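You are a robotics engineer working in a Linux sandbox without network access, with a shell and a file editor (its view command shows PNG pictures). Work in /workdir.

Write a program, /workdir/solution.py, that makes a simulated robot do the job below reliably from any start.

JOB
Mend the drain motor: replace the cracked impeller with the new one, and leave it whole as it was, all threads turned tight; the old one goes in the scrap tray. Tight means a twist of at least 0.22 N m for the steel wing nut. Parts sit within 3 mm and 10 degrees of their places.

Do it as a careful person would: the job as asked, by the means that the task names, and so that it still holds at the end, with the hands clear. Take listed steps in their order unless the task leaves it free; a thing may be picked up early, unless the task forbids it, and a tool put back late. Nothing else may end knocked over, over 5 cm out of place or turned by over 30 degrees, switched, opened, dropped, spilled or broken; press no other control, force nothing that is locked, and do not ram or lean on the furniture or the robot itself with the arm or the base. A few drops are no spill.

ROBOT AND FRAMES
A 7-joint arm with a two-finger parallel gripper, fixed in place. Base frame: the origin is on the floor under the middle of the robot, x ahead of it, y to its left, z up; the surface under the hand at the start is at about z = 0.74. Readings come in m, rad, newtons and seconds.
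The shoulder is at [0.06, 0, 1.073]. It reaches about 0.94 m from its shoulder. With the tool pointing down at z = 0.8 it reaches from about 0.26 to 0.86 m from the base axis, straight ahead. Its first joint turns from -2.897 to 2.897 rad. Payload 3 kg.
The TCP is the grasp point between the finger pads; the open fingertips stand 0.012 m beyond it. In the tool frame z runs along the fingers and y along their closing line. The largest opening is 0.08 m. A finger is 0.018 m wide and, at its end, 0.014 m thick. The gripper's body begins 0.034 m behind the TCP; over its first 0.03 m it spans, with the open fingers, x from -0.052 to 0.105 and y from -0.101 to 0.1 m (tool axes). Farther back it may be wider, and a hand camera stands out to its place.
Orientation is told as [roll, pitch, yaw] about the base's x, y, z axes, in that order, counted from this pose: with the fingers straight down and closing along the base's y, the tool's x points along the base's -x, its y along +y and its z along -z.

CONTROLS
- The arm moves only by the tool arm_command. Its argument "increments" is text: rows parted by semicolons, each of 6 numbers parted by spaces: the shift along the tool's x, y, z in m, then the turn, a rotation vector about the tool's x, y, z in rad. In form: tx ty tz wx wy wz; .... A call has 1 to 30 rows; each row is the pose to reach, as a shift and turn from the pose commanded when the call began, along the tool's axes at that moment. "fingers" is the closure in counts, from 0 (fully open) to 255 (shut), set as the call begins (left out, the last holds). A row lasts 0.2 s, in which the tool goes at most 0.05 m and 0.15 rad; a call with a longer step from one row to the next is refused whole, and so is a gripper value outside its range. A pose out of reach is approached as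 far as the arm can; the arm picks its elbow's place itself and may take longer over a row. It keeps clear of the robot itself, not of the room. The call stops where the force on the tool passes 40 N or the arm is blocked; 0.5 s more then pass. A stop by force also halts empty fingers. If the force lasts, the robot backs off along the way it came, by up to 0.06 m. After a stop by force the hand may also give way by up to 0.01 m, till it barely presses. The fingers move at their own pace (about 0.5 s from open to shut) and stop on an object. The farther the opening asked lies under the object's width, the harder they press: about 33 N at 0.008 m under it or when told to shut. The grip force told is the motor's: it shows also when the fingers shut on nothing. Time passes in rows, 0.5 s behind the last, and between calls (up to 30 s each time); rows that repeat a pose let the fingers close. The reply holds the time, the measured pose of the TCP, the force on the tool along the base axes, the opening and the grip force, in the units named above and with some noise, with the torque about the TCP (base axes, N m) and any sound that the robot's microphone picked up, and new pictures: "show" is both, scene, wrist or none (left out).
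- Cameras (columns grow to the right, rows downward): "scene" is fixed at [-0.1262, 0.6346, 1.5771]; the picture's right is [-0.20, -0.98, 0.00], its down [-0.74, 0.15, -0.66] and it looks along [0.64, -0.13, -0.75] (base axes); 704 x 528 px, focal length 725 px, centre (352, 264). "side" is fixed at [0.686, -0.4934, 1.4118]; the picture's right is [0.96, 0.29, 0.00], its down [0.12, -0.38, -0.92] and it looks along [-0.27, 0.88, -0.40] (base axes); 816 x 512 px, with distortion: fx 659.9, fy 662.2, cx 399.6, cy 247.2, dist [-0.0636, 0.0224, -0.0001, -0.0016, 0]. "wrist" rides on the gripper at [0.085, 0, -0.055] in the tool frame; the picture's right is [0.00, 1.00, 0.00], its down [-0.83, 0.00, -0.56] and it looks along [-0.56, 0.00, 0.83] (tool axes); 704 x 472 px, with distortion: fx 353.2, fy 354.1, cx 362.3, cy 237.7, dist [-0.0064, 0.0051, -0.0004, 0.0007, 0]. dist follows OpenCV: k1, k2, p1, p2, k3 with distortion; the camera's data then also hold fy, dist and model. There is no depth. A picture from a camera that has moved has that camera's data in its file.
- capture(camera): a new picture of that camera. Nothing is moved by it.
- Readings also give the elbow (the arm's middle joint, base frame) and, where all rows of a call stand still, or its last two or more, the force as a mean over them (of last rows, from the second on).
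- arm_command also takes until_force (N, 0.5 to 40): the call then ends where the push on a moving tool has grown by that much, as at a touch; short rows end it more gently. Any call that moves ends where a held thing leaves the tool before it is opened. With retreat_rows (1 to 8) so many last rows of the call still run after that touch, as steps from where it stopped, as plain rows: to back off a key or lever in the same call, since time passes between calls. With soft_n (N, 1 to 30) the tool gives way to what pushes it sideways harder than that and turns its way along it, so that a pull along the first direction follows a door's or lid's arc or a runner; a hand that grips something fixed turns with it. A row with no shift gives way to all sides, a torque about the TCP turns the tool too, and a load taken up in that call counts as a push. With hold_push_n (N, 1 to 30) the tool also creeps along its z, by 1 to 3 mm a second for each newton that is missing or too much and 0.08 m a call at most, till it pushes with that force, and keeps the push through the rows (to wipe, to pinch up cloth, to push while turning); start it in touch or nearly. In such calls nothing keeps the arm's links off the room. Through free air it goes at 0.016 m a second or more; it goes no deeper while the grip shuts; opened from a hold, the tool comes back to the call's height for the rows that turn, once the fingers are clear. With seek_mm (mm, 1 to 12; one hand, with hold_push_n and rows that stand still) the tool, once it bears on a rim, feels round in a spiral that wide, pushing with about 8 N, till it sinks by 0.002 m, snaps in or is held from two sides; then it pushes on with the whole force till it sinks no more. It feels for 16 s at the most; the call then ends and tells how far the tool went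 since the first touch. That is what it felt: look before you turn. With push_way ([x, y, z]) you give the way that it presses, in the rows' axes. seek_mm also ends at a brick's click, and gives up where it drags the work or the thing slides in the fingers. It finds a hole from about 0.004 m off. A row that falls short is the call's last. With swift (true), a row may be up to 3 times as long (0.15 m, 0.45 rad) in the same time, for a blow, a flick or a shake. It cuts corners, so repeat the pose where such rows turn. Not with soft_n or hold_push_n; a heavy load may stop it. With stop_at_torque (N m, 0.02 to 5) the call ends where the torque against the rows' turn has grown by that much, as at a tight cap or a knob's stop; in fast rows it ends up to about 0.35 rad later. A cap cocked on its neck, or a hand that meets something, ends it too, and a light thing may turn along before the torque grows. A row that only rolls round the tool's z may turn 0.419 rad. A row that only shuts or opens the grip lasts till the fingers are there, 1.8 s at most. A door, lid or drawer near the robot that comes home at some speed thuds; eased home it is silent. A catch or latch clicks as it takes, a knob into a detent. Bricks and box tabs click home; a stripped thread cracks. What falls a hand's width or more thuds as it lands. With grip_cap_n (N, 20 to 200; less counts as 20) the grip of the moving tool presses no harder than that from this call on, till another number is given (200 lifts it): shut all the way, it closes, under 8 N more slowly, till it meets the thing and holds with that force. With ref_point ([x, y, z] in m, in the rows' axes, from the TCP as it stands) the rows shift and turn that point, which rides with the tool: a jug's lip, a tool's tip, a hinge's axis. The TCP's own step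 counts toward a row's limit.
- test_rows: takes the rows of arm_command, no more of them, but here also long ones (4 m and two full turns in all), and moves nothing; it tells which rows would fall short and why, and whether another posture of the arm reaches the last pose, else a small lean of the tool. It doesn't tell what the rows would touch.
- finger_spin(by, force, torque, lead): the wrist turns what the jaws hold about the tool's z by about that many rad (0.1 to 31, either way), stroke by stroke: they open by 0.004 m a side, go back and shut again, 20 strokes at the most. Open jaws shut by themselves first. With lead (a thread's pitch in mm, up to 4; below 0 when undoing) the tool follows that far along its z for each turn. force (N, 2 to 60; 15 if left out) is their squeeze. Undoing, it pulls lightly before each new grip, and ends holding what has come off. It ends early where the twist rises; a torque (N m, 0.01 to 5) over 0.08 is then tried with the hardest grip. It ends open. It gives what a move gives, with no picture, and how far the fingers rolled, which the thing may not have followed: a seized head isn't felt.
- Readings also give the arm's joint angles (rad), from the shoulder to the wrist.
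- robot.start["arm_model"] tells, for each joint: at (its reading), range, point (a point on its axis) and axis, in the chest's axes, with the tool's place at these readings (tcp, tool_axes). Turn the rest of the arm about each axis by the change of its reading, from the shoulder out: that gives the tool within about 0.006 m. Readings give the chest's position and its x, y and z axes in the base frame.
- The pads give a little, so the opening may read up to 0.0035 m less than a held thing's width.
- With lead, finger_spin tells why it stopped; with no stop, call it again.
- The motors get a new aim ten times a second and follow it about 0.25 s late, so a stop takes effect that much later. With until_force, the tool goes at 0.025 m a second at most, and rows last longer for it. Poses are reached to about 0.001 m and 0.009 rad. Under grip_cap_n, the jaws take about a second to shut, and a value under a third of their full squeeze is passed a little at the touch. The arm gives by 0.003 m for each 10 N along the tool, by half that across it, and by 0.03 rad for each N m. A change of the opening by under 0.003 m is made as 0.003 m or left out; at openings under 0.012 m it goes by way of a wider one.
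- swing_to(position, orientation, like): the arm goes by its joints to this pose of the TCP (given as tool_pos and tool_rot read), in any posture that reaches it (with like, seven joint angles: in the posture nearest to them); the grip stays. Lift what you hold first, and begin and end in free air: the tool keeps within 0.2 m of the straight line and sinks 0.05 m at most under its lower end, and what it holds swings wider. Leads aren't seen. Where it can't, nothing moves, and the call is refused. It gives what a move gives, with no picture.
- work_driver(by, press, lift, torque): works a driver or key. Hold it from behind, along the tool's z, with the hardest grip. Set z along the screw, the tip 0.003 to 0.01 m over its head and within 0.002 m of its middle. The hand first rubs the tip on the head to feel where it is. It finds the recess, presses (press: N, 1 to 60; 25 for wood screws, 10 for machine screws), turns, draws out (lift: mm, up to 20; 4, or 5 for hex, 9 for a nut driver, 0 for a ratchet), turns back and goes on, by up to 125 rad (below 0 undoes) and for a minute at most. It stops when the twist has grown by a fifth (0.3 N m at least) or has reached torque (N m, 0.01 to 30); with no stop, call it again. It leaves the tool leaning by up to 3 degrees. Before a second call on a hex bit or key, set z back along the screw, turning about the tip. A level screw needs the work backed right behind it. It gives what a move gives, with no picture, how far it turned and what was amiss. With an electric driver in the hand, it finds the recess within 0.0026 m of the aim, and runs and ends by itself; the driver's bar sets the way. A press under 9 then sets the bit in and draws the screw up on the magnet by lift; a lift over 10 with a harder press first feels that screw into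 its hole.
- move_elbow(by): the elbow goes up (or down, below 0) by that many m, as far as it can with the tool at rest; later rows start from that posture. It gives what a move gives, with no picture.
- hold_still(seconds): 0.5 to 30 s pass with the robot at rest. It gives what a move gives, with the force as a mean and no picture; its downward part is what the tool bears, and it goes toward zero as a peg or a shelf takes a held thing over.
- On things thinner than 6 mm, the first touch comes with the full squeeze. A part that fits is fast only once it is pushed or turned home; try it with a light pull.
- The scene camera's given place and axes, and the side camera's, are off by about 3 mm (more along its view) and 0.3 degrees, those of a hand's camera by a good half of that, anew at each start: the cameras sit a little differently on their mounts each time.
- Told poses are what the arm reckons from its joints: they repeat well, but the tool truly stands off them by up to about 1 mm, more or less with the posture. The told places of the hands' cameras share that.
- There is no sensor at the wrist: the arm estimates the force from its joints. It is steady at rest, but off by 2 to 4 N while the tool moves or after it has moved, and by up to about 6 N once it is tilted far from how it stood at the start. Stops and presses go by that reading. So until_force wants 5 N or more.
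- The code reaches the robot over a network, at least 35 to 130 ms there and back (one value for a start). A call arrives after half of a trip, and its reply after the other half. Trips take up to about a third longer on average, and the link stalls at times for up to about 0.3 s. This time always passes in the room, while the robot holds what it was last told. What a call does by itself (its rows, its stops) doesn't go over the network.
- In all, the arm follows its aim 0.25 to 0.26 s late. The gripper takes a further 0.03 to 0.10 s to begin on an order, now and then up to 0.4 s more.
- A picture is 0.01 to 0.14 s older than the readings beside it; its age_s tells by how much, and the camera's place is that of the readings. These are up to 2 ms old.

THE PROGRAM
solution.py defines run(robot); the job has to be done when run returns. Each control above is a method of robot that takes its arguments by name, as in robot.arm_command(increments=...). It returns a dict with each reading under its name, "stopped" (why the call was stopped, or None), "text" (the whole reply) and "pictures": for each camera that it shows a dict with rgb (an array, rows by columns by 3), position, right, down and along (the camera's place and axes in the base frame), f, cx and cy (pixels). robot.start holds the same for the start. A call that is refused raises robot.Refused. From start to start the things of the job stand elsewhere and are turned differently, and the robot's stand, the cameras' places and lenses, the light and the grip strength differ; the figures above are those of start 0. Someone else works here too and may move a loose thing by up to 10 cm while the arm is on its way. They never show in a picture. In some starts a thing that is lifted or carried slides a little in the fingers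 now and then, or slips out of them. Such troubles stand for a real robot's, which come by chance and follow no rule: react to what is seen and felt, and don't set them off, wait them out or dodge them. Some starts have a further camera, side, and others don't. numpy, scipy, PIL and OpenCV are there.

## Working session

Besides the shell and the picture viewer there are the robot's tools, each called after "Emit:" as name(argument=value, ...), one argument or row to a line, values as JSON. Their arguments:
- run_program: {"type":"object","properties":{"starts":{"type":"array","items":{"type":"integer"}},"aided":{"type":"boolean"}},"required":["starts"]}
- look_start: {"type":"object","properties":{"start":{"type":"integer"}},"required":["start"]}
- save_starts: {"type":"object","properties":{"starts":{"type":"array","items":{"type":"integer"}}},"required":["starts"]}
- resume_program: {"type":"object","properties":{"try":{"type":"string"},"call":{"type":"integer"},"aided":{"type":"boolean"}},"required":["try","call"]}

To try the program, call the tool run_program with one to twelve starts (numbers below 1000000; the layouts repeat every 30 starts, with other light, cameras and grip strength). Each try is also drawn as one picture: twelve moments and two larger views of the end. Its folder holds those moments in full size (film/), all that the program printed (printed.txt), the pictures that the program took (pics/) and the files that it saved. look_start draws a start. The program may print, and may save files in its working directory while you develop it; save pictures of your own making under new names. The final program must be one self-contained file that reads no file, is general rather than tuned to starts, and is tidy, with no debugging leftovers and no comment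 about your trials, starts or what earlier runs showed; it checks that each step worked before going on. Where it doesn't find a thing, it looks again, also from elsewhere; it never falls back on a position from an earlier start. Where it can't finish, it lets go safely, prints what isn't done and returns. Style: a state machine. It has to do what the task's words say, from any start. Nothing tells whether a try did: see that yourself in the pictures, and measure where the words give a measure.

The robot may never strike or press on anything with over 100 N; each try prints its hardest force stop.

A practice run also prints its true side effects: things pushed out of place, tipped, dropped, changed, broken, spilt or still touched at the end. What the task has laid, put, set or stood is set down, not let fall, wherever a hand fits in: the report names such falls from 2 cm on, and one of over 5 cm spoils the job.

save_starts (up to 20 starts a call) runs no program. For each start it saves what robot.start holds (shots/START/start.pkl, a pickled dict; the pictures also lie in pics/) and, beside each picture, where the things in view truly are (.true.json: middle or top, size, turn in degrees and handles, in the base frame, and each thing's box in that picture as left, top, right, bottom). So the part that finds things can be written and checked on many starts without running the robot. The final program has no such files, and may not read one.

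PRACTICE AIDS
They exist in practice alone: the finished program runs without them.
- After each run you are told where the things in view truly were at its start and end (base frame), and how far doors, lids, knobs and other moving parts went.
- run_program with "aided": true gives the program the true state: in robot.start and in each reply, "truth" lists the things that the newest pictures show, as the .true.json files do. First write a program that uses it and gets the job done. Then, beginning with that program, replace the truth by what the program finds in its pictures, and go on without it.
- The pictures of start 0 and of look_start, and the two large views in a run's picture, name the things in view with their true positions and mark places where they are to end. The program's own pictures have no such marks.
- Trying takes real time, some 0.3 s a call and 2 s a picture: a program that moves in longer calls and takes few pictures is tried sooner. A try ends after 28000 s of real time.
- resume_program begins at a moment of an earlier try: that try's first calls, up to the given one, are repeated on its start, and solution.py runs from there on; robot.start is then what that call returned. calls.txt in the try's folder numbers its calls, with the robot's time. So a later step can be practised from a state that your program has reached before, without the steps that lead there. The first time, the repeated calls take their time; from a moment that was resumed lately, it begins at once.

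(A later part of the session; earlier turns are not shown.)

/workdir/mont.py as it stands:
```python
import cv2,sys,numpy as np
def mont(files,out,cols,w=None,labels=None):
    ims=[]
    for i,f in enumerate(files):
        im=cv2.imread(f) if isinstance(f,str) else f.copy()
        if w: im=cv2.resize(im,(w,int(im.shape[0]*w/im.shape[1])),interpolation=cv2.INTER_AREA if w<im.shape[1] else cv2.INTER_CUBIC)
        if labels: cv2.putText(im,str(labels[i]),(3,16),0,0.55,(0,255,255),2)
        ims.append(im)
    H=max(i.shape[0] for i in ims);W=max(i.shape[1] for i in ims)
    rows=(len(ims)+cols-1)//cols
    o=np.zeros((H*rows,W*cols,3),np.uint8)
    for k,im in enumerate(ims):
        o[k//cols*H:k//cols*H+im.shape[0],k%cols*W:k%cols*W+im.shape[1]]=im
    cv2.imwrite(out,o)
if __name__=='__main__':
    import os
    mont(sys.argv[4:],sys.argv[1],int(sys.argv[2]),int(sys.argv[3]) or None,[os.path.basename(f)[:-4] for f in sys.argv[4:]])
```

Emit:
run_program(
  starts=[85,86,87,88,89,90,91,92,93,94,95,98],
  aided=false,
)

```text
start 85: the program ran to its end; ended at 876 s after 462 calls; force stops 0; side effects: none; picture: runs/040_start85/film.png
truly, at the start (base frame, m): new impeller middle [0.542, 0.097, 0.754], turned 104.0 degrees; impeller cover middle [0.609, 0.255, 0.859], turned -90.0 degrees; steel wing nut middle [0.625, 0.313, 0.872], turned -90.0 degrees; steel wing nut middle [0.625, 0.197, 0.872], turned -90.0 degrees; scrap tray top [0.691, 0.121, 0.744], turned 179.0 degrees
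truly, at the end (base frame, m): new impeller middle [0.625, 0.255, 0.84], turned 90.0 degrees; impeller cover middle [0.609, 0.255, 0.859], turned -90.0 degrees; steel wing nut middle [0.625, 0.313, 0.872], turned 80.0 degrees; steel wing nut middle [0.625, 0.197, 0.872], turned 92.0 degrees; cracked impeller middle [0.69, 0.12, 0.758], turned -105.0 degrees; scrap tray top [0.691, 0.121, 0.744], turned 179.0 degrees; scrap tray middle [0.691, 0.121, 0.754], turned 179.0 degrees; drain motor leaflet middle [0.874, 0.23, 0.873], turned -92.0 degrees; feed board middle [0.585, -0.155, 0.746], turned 0.0 degrees; feed board middle [0.585, -0.23, 0.746], turned 0.0 degrees
The left wing nut is tight, with 0.65 N m.
The right wing nut is tight, with 0.68 N m.
The drain motor is mended.

start 86: the program ran to its end; ended at 880 s after 452 calls; force stops 0; side effects: none; picture: runs/040_start86/film.png
truly, at the start (base frame, m): new impeller middle [0.705, 0.18, 0.754], turned -54.0 degrees; impeller cover middle [0.609, 0.305, 0.859], turned -90.0 degrees; steel wing nut middle [0.625, 0.363, 0.872], turned -90.0 degrees; steel wing nut middle [0.625, 0.247, 0.872], turned -90.0 degrees; scrap tray top [0.59, 0.153, 0.744], turned -99.0 degrees; scrap tray middle [0.59, 0.153, 0.754], turned -99.0 degrees
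truly, at the end (base frame, m): new impeller middle [0.625, 0.305, 0.84], turned 0.0 degrees; impeller cover middle [0.609, 0.306, 0.859], turned -90.0 degrees; steel wing nut middle [0.625, 0.363, 0.872], turned 96.0 degrees; steel wing nut middle [0.625, 0.247, 0.872], turned 104.0 degrees; cracked impeller middle [0.59, 0.154, 0.758], turned -75.0 degrees; scrap tray top [0.59, 0.153, 0.744], turned -99.0 degrees; scrap tray middle [0.59, 0.153, 0.754], turned -99.0 degrees; feed board middle [0.585, -0.105, 0.746], turned 0.0 degrees; feed board middle [0.585, -0.18, 0.746], turned 0.0 degrees; drain motor leaflet middle [0.889, 0.305, 0.873], turned -90.0 degrees
The left wing nut is tight, with 0.48 N m.
The right wing nut is tight, with 0.70 N m.
The drain motor is mended.

start 87: the program ran to its end; ended at 992 s after 528 calls; force stops 0; side effects: none; picture: runs/040_start87/film.png
truly, at the start (base frame, m): new impeller middle [0.529, 0.49, 0.754], turned 113.0 degrees; impeller cover middle [0.286, 0.646, 0.859], turned -45.0 degrees; steel wing nut middle [0.256, 0.699, 0.872], turned -45.0 degrees; steel wing nut middle [0.338, 0.617, 0.872], turned -45.0 degrees; scrap tray top [0.387, 0.523, 0.744], turned 111.0 degrees
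truly, at the end (base frame, m): new impeller middle [0.297, 0.658, 0.84], turned 135.0 degrees; impeller cover middle [0.286, 0.647, 0.859], turned -45.0 degrees; steel wing nut middle [0.256, 0.699, 0.872], turned 122.0 degrees; steel wing nut middle [0.338, 0.617, 0.872], turned 131.0 degrees; cracked impeller middle [0.388, 0.525, 0.758], turned -30.0 degrees; scrap tray top [0.387, 0.523, 0.744], turned 111.0 degrees; scrap tray middle [0.387, 0.523, 0.754], turned 111.0 degrees; feed board middle [0.559, 0.339, 0.746], turned 45.0 degrees; drain motor leaflet middle [0.49, 0.767, 0.873], turned -44.0 degrees; feed board middle [0.612, 0.286, 0.746], turned 45.0 degrees
Trouble: the hand did not arrive (stopped in row 8: the held thing left the tool; the commanded pose is now the measured one).
The left wing nut is tight, with 0.63 N m.
The right wing nut is tight, with 0.73 N m.
The drain motor is mended.

start 88: the program ran to its end; ended at 906 s after 478 calls; force stops 0; side effects: none; picture: runs/040_start88/film.png
truly, at the start (base frame, m): new impeller middle [0.447, 0.507, 0.754], turned -46.0 degrees; impeller cover middle [0.321, 0.469, 0.859], turned -45.0 degrees; steel wing nut middle [0.291, 0.522, 0.872], turned -45.0 degrees; steel wing nut middle [0.373, 0.44, 0.872], turned -45.0 degrees; cracked impeller middle [0.332, 0.481, 0.84], turned -45.0 degrees; scrap tray top [0.422, 0.353, 0.744], turned 145.0 degrees; scrap tray middle [0.422, 0.353, 0.754], turned 145.0 degrees
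truly, at the end (base frame, m): new impeller middle [0.333, 0.481, 0.84], turned -45.0 degrees; impeller cover middle [0.321, 0.47, 0.859], turned -45.0 degrees; steel wing nut middle [0.291, 0.522, 0.872], turned 119.0 degrees; steel wing nut middle [0.373, 0.44, 0.872], turned 133.0 degrees; cracked impeller middle [0.423, 0.352, 0.758], turned -105.0 degrees; scrap tray top [0.422, 0.353, 0.744], turned 145.0 degrees; scrap tray middle [0.422, 0.353, 0.754], turned 145.0 degrees; feed board middle [0.594, 0.163, 0.746], turned 45.0 degrees; feed board middle [0.647, 0.11, 0.746], turned 45.0 degrees; drain motor leaflet middle [0.49, 0.678, 0.873], turned -45.0 degrees
The left wing nut is tight, with 0.65 N m.
The right wing nut is tight, with 0.63 N m.
The drain motor is mended.

start 89: the program ran to its end; ended at 866 s after 455 calls; force stops 0; side effects: none; picture: runs/040_start89/film.png
truly, at the start (base frame, m): new impeller middle [0.632, 0.461, 0.754], turned -8.0 degrees; impeller cover middle [0.356, 0.575, 0.859], turned -45.0 degrees; steel wing nut middle [0.327, 0.628, 0.872], turned -45.0 degrees; steel wing nut middle [0.409, 0.546, 0.872], turned -45.0 degrees; scrap tray top [0.484, 0.421, 0.744], turned -45.0 degrees; scrap tray middle [0.484, 0.421, 0.754], turned -45.0 degrees; feed board middle [0.629, 0.269, 0.746], turned 45.0 degrees; feed board middle [0.682, 0.216, 0.746], turned 45.0 degrees
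truly, at the end (base frame, m): new impeller middle [0.368, 0.587, 0.84], turned 45.0 degrees; impeller cover middle [0.357, 0.576, 0.859], turned -45.0 degrees; steel wing nut middle [0.327, 0.628, 0.872], turned 127.0 degrees; steel wing nut middle [0.409, 0.546, 0.872], turned 137.0 degrees; cracked impeller middle [0.485, 0.421, 0.758], turned -60.0 degrees; scrap tray top [0.484, 0.421, 0.744], turned -45.0 degrees; scrap tray middle [0.484, 0.421, 0.754], turned -45.0 degrees; feed board middle [0.629, 0.269, 0.746], turned 45.0 degrees; feed board middle [0.682, 0.216, 0.746], turned 45.0 degrees; pressure bar middle [0.728, 0.17, 0.747], turned 45.0 degrees
The left wing nut is tight, with 0.68 N m.
The right wing nut is tight, with 0.69 N m.
The drain motor is mended.

start 90: the program ran to its end; ended at 1130 s after 613 calls; force stops 0; side effects: none; picture: runs/040_start90/film.png
truly, at the start (base frame, m): new impeller middle [0.476, 0.635, 0.754], turned 53.0 degrees; impeller cover middle [0.356, 0.575, 0.859], turned -45.0 degrees; steel wing nut middle [0.327, 0.628, 0.872], turned -45.0 degrees; steel wing nut middle [0.409, 0.546, 0.872], turned -45.0 degrees; scrap tray top [0.541, 0.474, 0.744], turned 82.0 degrees; feed board middle [0.629, 0.269, 0.746], turned 45.0 degrees; scrap tray middle [0.541, 0.474, 0.754], turned 82.0 degrees
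truly, at the end (base frame, m): new impeller middle [0.368, 0.587, 0.84], turned -45.0 degrees; impeller cover middle [0.357, 0.576, 0.859], turned -45.0 degrees; steel wing nut middle [0.327, 0.628, 0.872], turned 112.0 degrees; steel wing nut middle [0.409, 0.546, 0.872], turned 133.0 degrees; cracked impeller middle [0.542, 0.477, 0.758], turned -60.0 degrees; scrap tray top [0.541, 0.474, 0.744], turned 82.0 degrees; scrap tray middle [0.541, 0.474, 0.754], turned 82.0 degrees; feed board middle [0.629, 0.269, 0.746], turned 45.0 degrees; feed board middle [0.682, 0.216, 0.746], turned 45.0 degrees; drain motor leaflet middle [0.538, 0.777, 0.873], turned -44.0 degrees; wringer leaflet middle [0.922, 0.406, 0.873], turned -45.0 degrees; pressure bar middle [0.728, 0.17, 0.747], turned 45.0 degrees
Trouble: the hand did not arrive (stopped in row 10: the held thing left the tool; the commanded pose is now the measured one).
The left wing nut is tight, with 0.71 N m.
The right wing nut is tight, with 0.67 N m.
The drain motor is mended.

start 91: the program ran to its end; ended at 908 s after 454 calls; force stops 0; side effects: none; picture: runs/040_start91/film.png
truly, at the start (base frame, m): new impeller middle [0.46, 0.402, 0.754], turned 177.0 degrees; impeller cover middle [0.25, 0.469, 0.859], turned -45.0 degrees; steel wing nut middle [0.221, 0.522, 0.872], turned -45.0 degrees; steel wing nut middle [0.303, 0.44, 0.872], turned -45.0 degrees; scrap tray top [0.378, 0.315, 0.744], turned -45.0 degrees; scrap tray middle [0.378, 0.315, 0.754], turned -45.0 degrees; feed board middle [0.523, 0.163, 0.746], turned 45.0 degrees; feed board middle [0.576, 0.11, 0.746], turned 45.0 degrees
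truly, at the end (base frame, m): new impeller middle [0.262, 0.481, 0.84], turned -135.0 degrees; impeller cover middle [0.25, 0.469, 0.859], turned -45.0 degrees; steel wing nut middle [0.221, 0.522, 0.872], turned 118.0 degrees; steel wing nut middle [0.303, 0.44, 0.872], turned 135.0 degrees; cracked impeller middle [0.379, 0.315, 0.758], turned -60.0 degrees; scrap tray top [0.378, 0.315, 0.744], turned -45.0 degrees; scrap tray middle [0.378, 0.315, 0.754], turned -45.0 degrees; feed board middle [0.523, 0.163, 0.746], turned 45.0 degrees; feed board middle [0.576, 0.11, 0.746], turned 45.0 degrees; pressure bar middle [0.622, 0.064, 0.747], turned 45.0 degrees
The left wing nut is tight, with 0.70 N m.
The right wing nut is tight, with 0.62 N m.
The drain motor is mended.

start 92: the program ran to its end; ended at 920 s after 505 calls; force stops 0; side effects: none; picture: runs/040_start92/film.png
truly, at the start (base frame, m): new impeller middle [0.379, 0.508, 0.754], turned 31.0 degrees; impeller cover middle [0.179, 0.611, 0.859], turned -45.0 degrees; steel wing nut middle [0.15, 0.663, 0.872], turned -45.0 degrees; steel wing nut middle [0.232, 0.581, 0.872], turned -45.0 degrees; scrap tray top [0.28, 0.454, 0.744], turned -35.0 degrees
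truly, at the end (base frame, m): new impeller middle [0.191, 0.623, 0.84], turned 45.0 degrees; impeller cover middle [0.179, 0.611, 0.859], turned -45.0 degrees; steel wing nut middle [0.15, 0.663, 0.872], turned 123.0 degrees; steel wing nut middle [0.232, 0.581, 0.872], turned 140.0 degrees; cracked impeller middle [0.282, 0.454, 0.758], turned -60.0 degrees; scrap tray top [0.28, 0.454, 0.744], turned -35.0 degrees; scrap tray middle [0.28, 0.454, 0.754], turned -35.0 degrees; feed board middle [0.453, 0.304, 0.746], turned 45.0 degrees; feed board middle [0.506, 0.251, 0.746], turned 45.0 degrees; drain motor leaflet middle [0.395, 0.757, 0.873], turned -54.0 degrees
The left wing nut is tight, with 0.76 N m.
The right wing nut is tight, with 0.74 N m.
The drain motor is mended.

start 93: the program ran to its end; ended at 975 s after 505 calls; force stops 0; side effects: none; picture: runs/040_start93/film.png
truly, at the start (base frame, m): new impeller middle [0.488, 0.435, 0.754], turned -62.0 degrees; impeller cover middle [0.286, 0.646, 0.859], turned -45.0 degrees; steel wing nut middle [0.256, 0.699, 0.872], turned -45.0 degrees; steel wing nut middle [0.338, 0.617, 0.872], turned -45.0 degrees; scrap tray top [0.424, 0.542, 0.744], turned -149.0 degrees; feed board middle [0.612, 0.286, 0.746], turned 45.0 degrees
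truly, at the end (base frame, m): new impeller middle [0.297, 0.658, 0.84], turned -45.0 degrees; impeller cover middle [0.286, 0.647, 0.859], turned -45.0 degrees; steel wing nut middle [0.256, 0.699, 0.872], turned 144.0 degrees; steel wing nut middle [0.338, 0.617, 0.872], turned 142.0 degrees; cracked impeller middle [0.424, 0.544, 0.758], turned -74.0 degrees; scrap tray top [0.424, 0.542, 0.744], turned -149.0 degrees; scrap tray middle [0.424, 0.542, 0.754], turned -149.0 degrees; feed board middle [0.559, 0.339, 0.746], turned 45.0 degrees; feed board middle [0.612, 0.286, 0.746], turned 45.0 degrees; drain motor leaflet middle [0.432, 0.859, 0.873], turned -35.0 degrees
Trouble: the hand did not arrive (stopped in row 16: the held thing left the tool; the commanded pose is now the measured one).
Trouble: the hand did not arrive (stopped in row 16: the held thing left the tool; the commanded pose is now the measured one).
The left wing nut is tight, with 0.46 N m.
The right wing nut is tight, with 0.67 N m.
The drain motor is mended.

start 94: the program ran to its end; ended at 846 s after 461 calls; force stops 0; side effects: none; picture: runs/040_start94/film.png
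truly, at the start (base frame, m): new impeller middle [0.459, 0.506, 0.754], turned -36.0 degrees; impeller cover middle [0.25, 0.611, 0.859], turned -45.0 degrees; steel wing nut middle [0.221, 0.663, 0.872], turned -45.0 degrees; steel wing nut middle [0.303, 0.581, 0.872], turned -45.0 degrees; scrap tray top [0.378, 0.456, 0.744], turned -45.0 degrees; feed board middle [0.523, 0.304, 0.746], turned 45.0 degrees; scrap tray middle [0.378, 0.456, 0.754], turned -45.0 degrees; feed board middle [0.576, 0.251, 0.746], turned 45.0 degrees
truly, at the end (base frame, m): new impeller middle [0.262, 0.622, 0.84], turned -45.0 degrees; impeller cover middle [0.251, 0.611, 0.859], turned -45.0 degrees; steel wing nut middle [0.221, 0.663, 0.872], turned 122.0 degrees; steel wing nut middle [0.303, 0.581, 0.872], turned 136.0 degrees; cracked impeller middle [0.379, 0.456, 0.758], turned -60.0 degrees; scrap tray top [0.378, 0.456, 0.744], turned -45.0 degrees; scrap tray middle [0.378, 0.456, 0.754], turned -45.0 degrees; feed board middle [0.523, 0.304, 0.746], turned 45.0 degrees; feed board middle [0.576, 0.251, 0.746], turned 45.0 degrees; pressure bar middle [0.622, 0.205, 0.747], turned 45.0 degrees
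The left wing nut is tight, with 0.92 N m.
The right wing nut is tight, with 0.80 N m.
The drain motor is mended.

start 95: the program ran to its end; ended at 875 s after 451 calls; force stops 0; side effects: none; picture: runs/040_start95/film.png
truly, at the start (base frame, m): new impeller middle [0.61, 0.359, 0.754], turned 74.0 degrees; impeller cover middle [0.286, 0.505, 0.859], turned -45.0 degrees; steel wing nut middle [0.256, 0.557, 0.872], turned -45.0 degrees; steel wing nut middle [0.338, 0.475, 0.872], turned -45.0 degrees; scrap tray top [0.46, 0.317, 0.744], turned 147.0 degrees; scrap tray middle [0.46, 0.317, 0.754], turned 147.0 degrees; feed board middle [0.559, 0.198, 0.746], turned 45.0 degrees; feed board middle [0.612, 0.145, 0.746], turned 45.0 degrees
truly, at the end (base frame, m): new impeller middle [0.297, 0.517, 0.84], turned 135.0 degrees; impeller cover middle [0.286, 0.505, 0.859], turned -45.0 degrees; steel wing nut middle [0.256, 0.557, 0.872], turned 117.0 degrees; steel wing nut middle [0.338, 0.475, 0.872], turned 146.0 degrees; cracked impeller middle [0.462, 0.315, 0.758], turned -75.0 degrees; scrap tray top [0.46, 0.317, 0.744], turned 147.0 degrees; scrap tray middle [0.46, 0.317, 0.754], turned 147.0 degrees; feed board middle [0.559, 0.198, 0.746], turned 45.0 degrees; feed board middle [0.612, 0.145, 0.746], turned 45.0 degrees; pressure bar middle [0.658, 0.099, 0.747], turned 45.0 degrees
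The left wing nut is tight, with 0.67 N m.
The right wing nut is tight, with 0.54 N m.
The drain motor is mended.

start 98: the program ran to its end; ended at 1142 s after 598 calls; force stops 0; side effects: none; picture: runs/040_start98/film.png
truly, at the start (base frame, m): new impeller middle [0.241, 0.635, 0.754], turned 90.0 degrees; impeller cover middle [0.25, 0.469, 0.859], turned -45.0 degrees; steel wing nut middle [0.221, 0.522, 0.872], turned -45.0 degrees; steel wing nut middle [0.303, 0.44, 0.872], turned -45.0 degrees; scrap tray top [0.43, 0.413, 0.744], turned 179.0 degrees
truly, at the end (base frame, m): new impeller middle [0.262, 0.481, 0.84], turned 135.0 degrees; impeller cover middle [0.25, 0.469, 0.859], turned -45.0 degrees; steel wing nut middle [0.221, 0.522, 0.872], turned 118.0 degrees; steel wing nut middle [0.303, 0.44, 0.872], turned 145.0 degrees; cracked impeller middle [0.43, 0.414, 0.758], turned -60.0 degrees; scrap tray top [0.43, 0.413, 0.744], turned 179.0 degrees; scrap tray middle [0.43, 0.413, 0.754], turned 179.0 degrees; drain motor leaflet middle [0.464, 0.652, 0.873], turned -45.0 degrees; feed board middle [0.523, 0.163, 0.746], turned 45.0 degrees; feed board middle [0.576, 0.11, 0.746], turned 45.0 degrees
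Trouble: the hand did not arrive (stopped in row 10: the held thing left the tool; the commanded pose is now the measured one).
Trouble: the hand did not arrive (stopped in row 20: the held thing left the tool; the commanded pose is now the measured one).
The left wing nut is tight, with 0.61 N m.
Trouble: the hand did not arrive (stopped in row 4: the held thing left the tool; the commanded pose is now the measured one).
The right wing nut is tight, with 0.62 N m.
The drain motor is mended.
```

```bash
cd /workdir && cmp solution.py sol_final_v2.py && cmp solution.py runs/040_start98/solution.py && echo same && grep -n "#" solution.py | cut -c1-150 && grep -n "open(\|pickle\|truth\|import " solution.py | cut -c1-100; python3 - <<'EOF'
import cv2
from mont import mont
runs=[85,86,87,88,89,90,91,92,93,94,95,98]
import glob
ims=[]
for k in runs:
    f=sorted(glob.glob(f'runs/040_start{k}/pics/*_wrist.png'))[-1]; ims.append(f)
mont(ims,'o.png',4,400,runs)
EOF
```

```text
same
25:# How far a pose may be off before a fit: shift along and turn about x, y, z.
32:# ---------------------------------------------------------------- geometry
226:# ------------------------------------------------------------------ models
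227:# The pump's frame has its origin on the bench under the shaft, and x away from the outlet.
228:# The hand's frame has its origin at the TCP, z up the wrist and x away from the camera.
310:# ------------------------------------------------------------------ vision
317:    WOOD = (0.19, 0.29)     # the bench's log(red / green) and log(green / blue), to balance the colours by
450:        marks = self.tinted(inner[shape.tints[index] == YELLOW], YELLOW)    # they tell the outlet's side
584:# --------------------------------------------------------------------- arm
609:        self.cramped = False        # whether the joints did not allow the last move
762:# ------------------------------------------------------------------- parts
780:    awkward: float      # below 1 where the part can be fitted in this grip
781:    rights: bool = True     # whether the part is turned upright when it is set down
803:    anchor: tuple               # a point (mm) and its colour, to look for
804:    period: float               # the turn after which it looks the same
807:    sides: tuple = ()           # the sides it can fall on: tilt and azimuth in degrees
808:    seat: np.ndarray = None     # its pose in the pump's frame
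809:    entry: float = 0.0          # how far over its seat it meets the stud or the shaft
810:    sure: float = 0.68          # a match that ends the search for it
811:    pose: np.ndarray = None     # where it is, or was taken from
812:    near: np.ndarray = None     # where it was when it got lost
855:# ---------------------------------------------------------------- planning
871:        self.survey = []        # the first views of the bench
872:        self.surveyed = []      # the things that they show
873:        self.bench = None       # the level points at which they show the bench, or a thing on it
874:        self.changes = []       # the same views taken again, each with how it differs
1238:# ----------------------------------------------------------- state machine
1243:    CLOSE = 0.035           # the height over a grip for the last look
1244:    EMPTY = 1.2 * MM        # an opening below this holds nothing
1248:    TIGHT = 0.45            # N m: twice what is asked, as the torque is only estimated
1256:        self.part = self.goal = None        # the part at work and the place it is to go to
1257:        self.grip = self.held = None        # how it is taken, and its pose in the hand while it is held
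1258:        self.planned = None                 # the hand pose that the present step is making for
1259:        self.survey_hands = []              # the hand poses from which the bench was first seen
1277:    # ------------------------------------------------------------- looking
1360:    # ------------------------------------------------------------ handling
1457:    # -------------------------------------------------------------- states
7:from contextlib import suppress
8:from dataclasses import dataclass, replace
9:from enum import Enum
10:from functools import cache, partial
11:from itertools import islice, product, takewhile
12:from operator import itemgetter
14:import cv2
15:import numpy as np
16:from scipy.spatial import KDTree
17:from scipy.spatial.transform import Rotation
```

View /workdir/runs/040_start98/film.png

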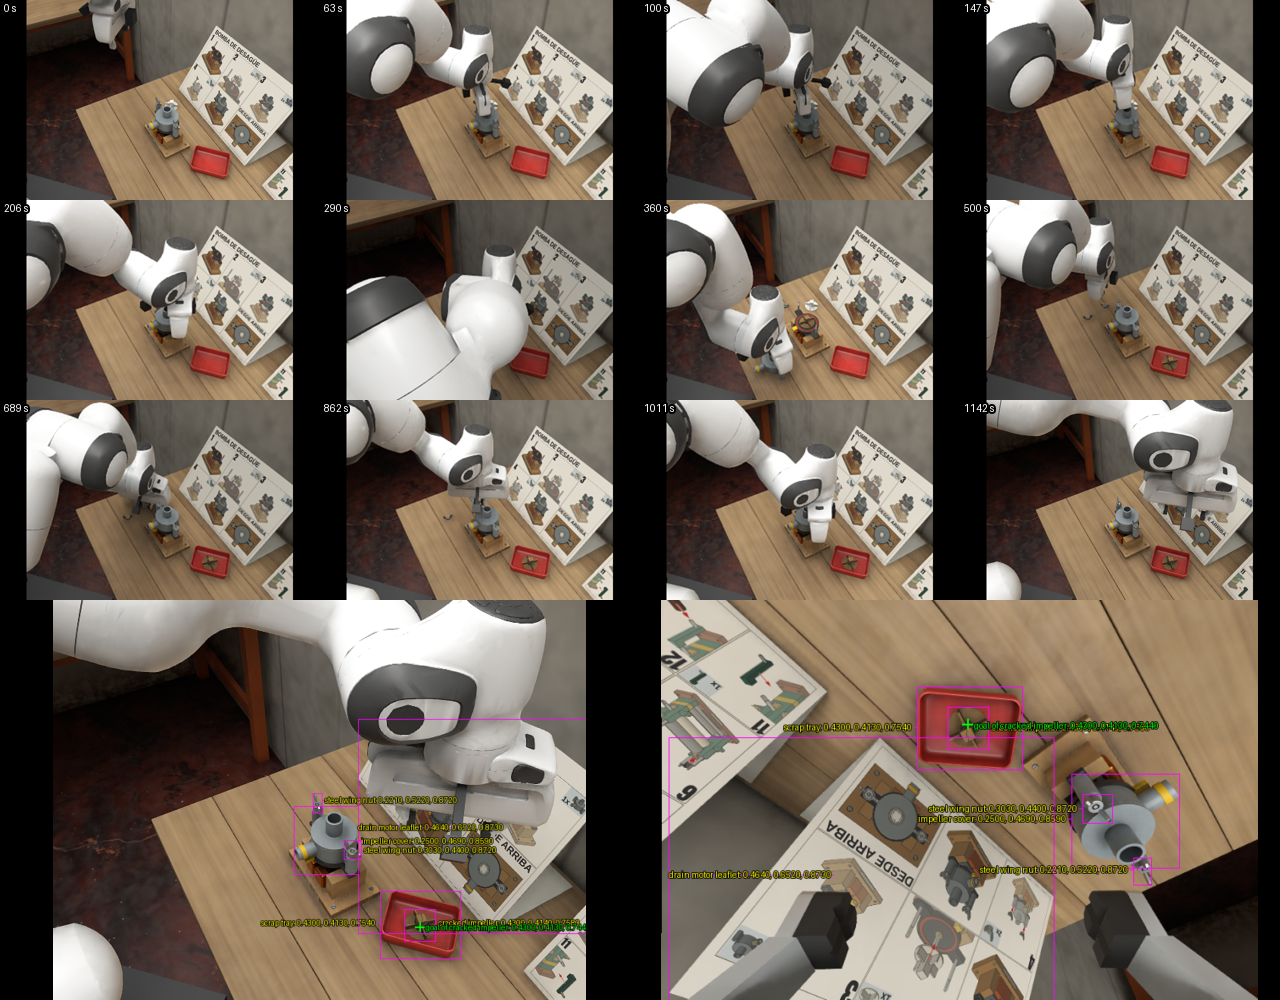

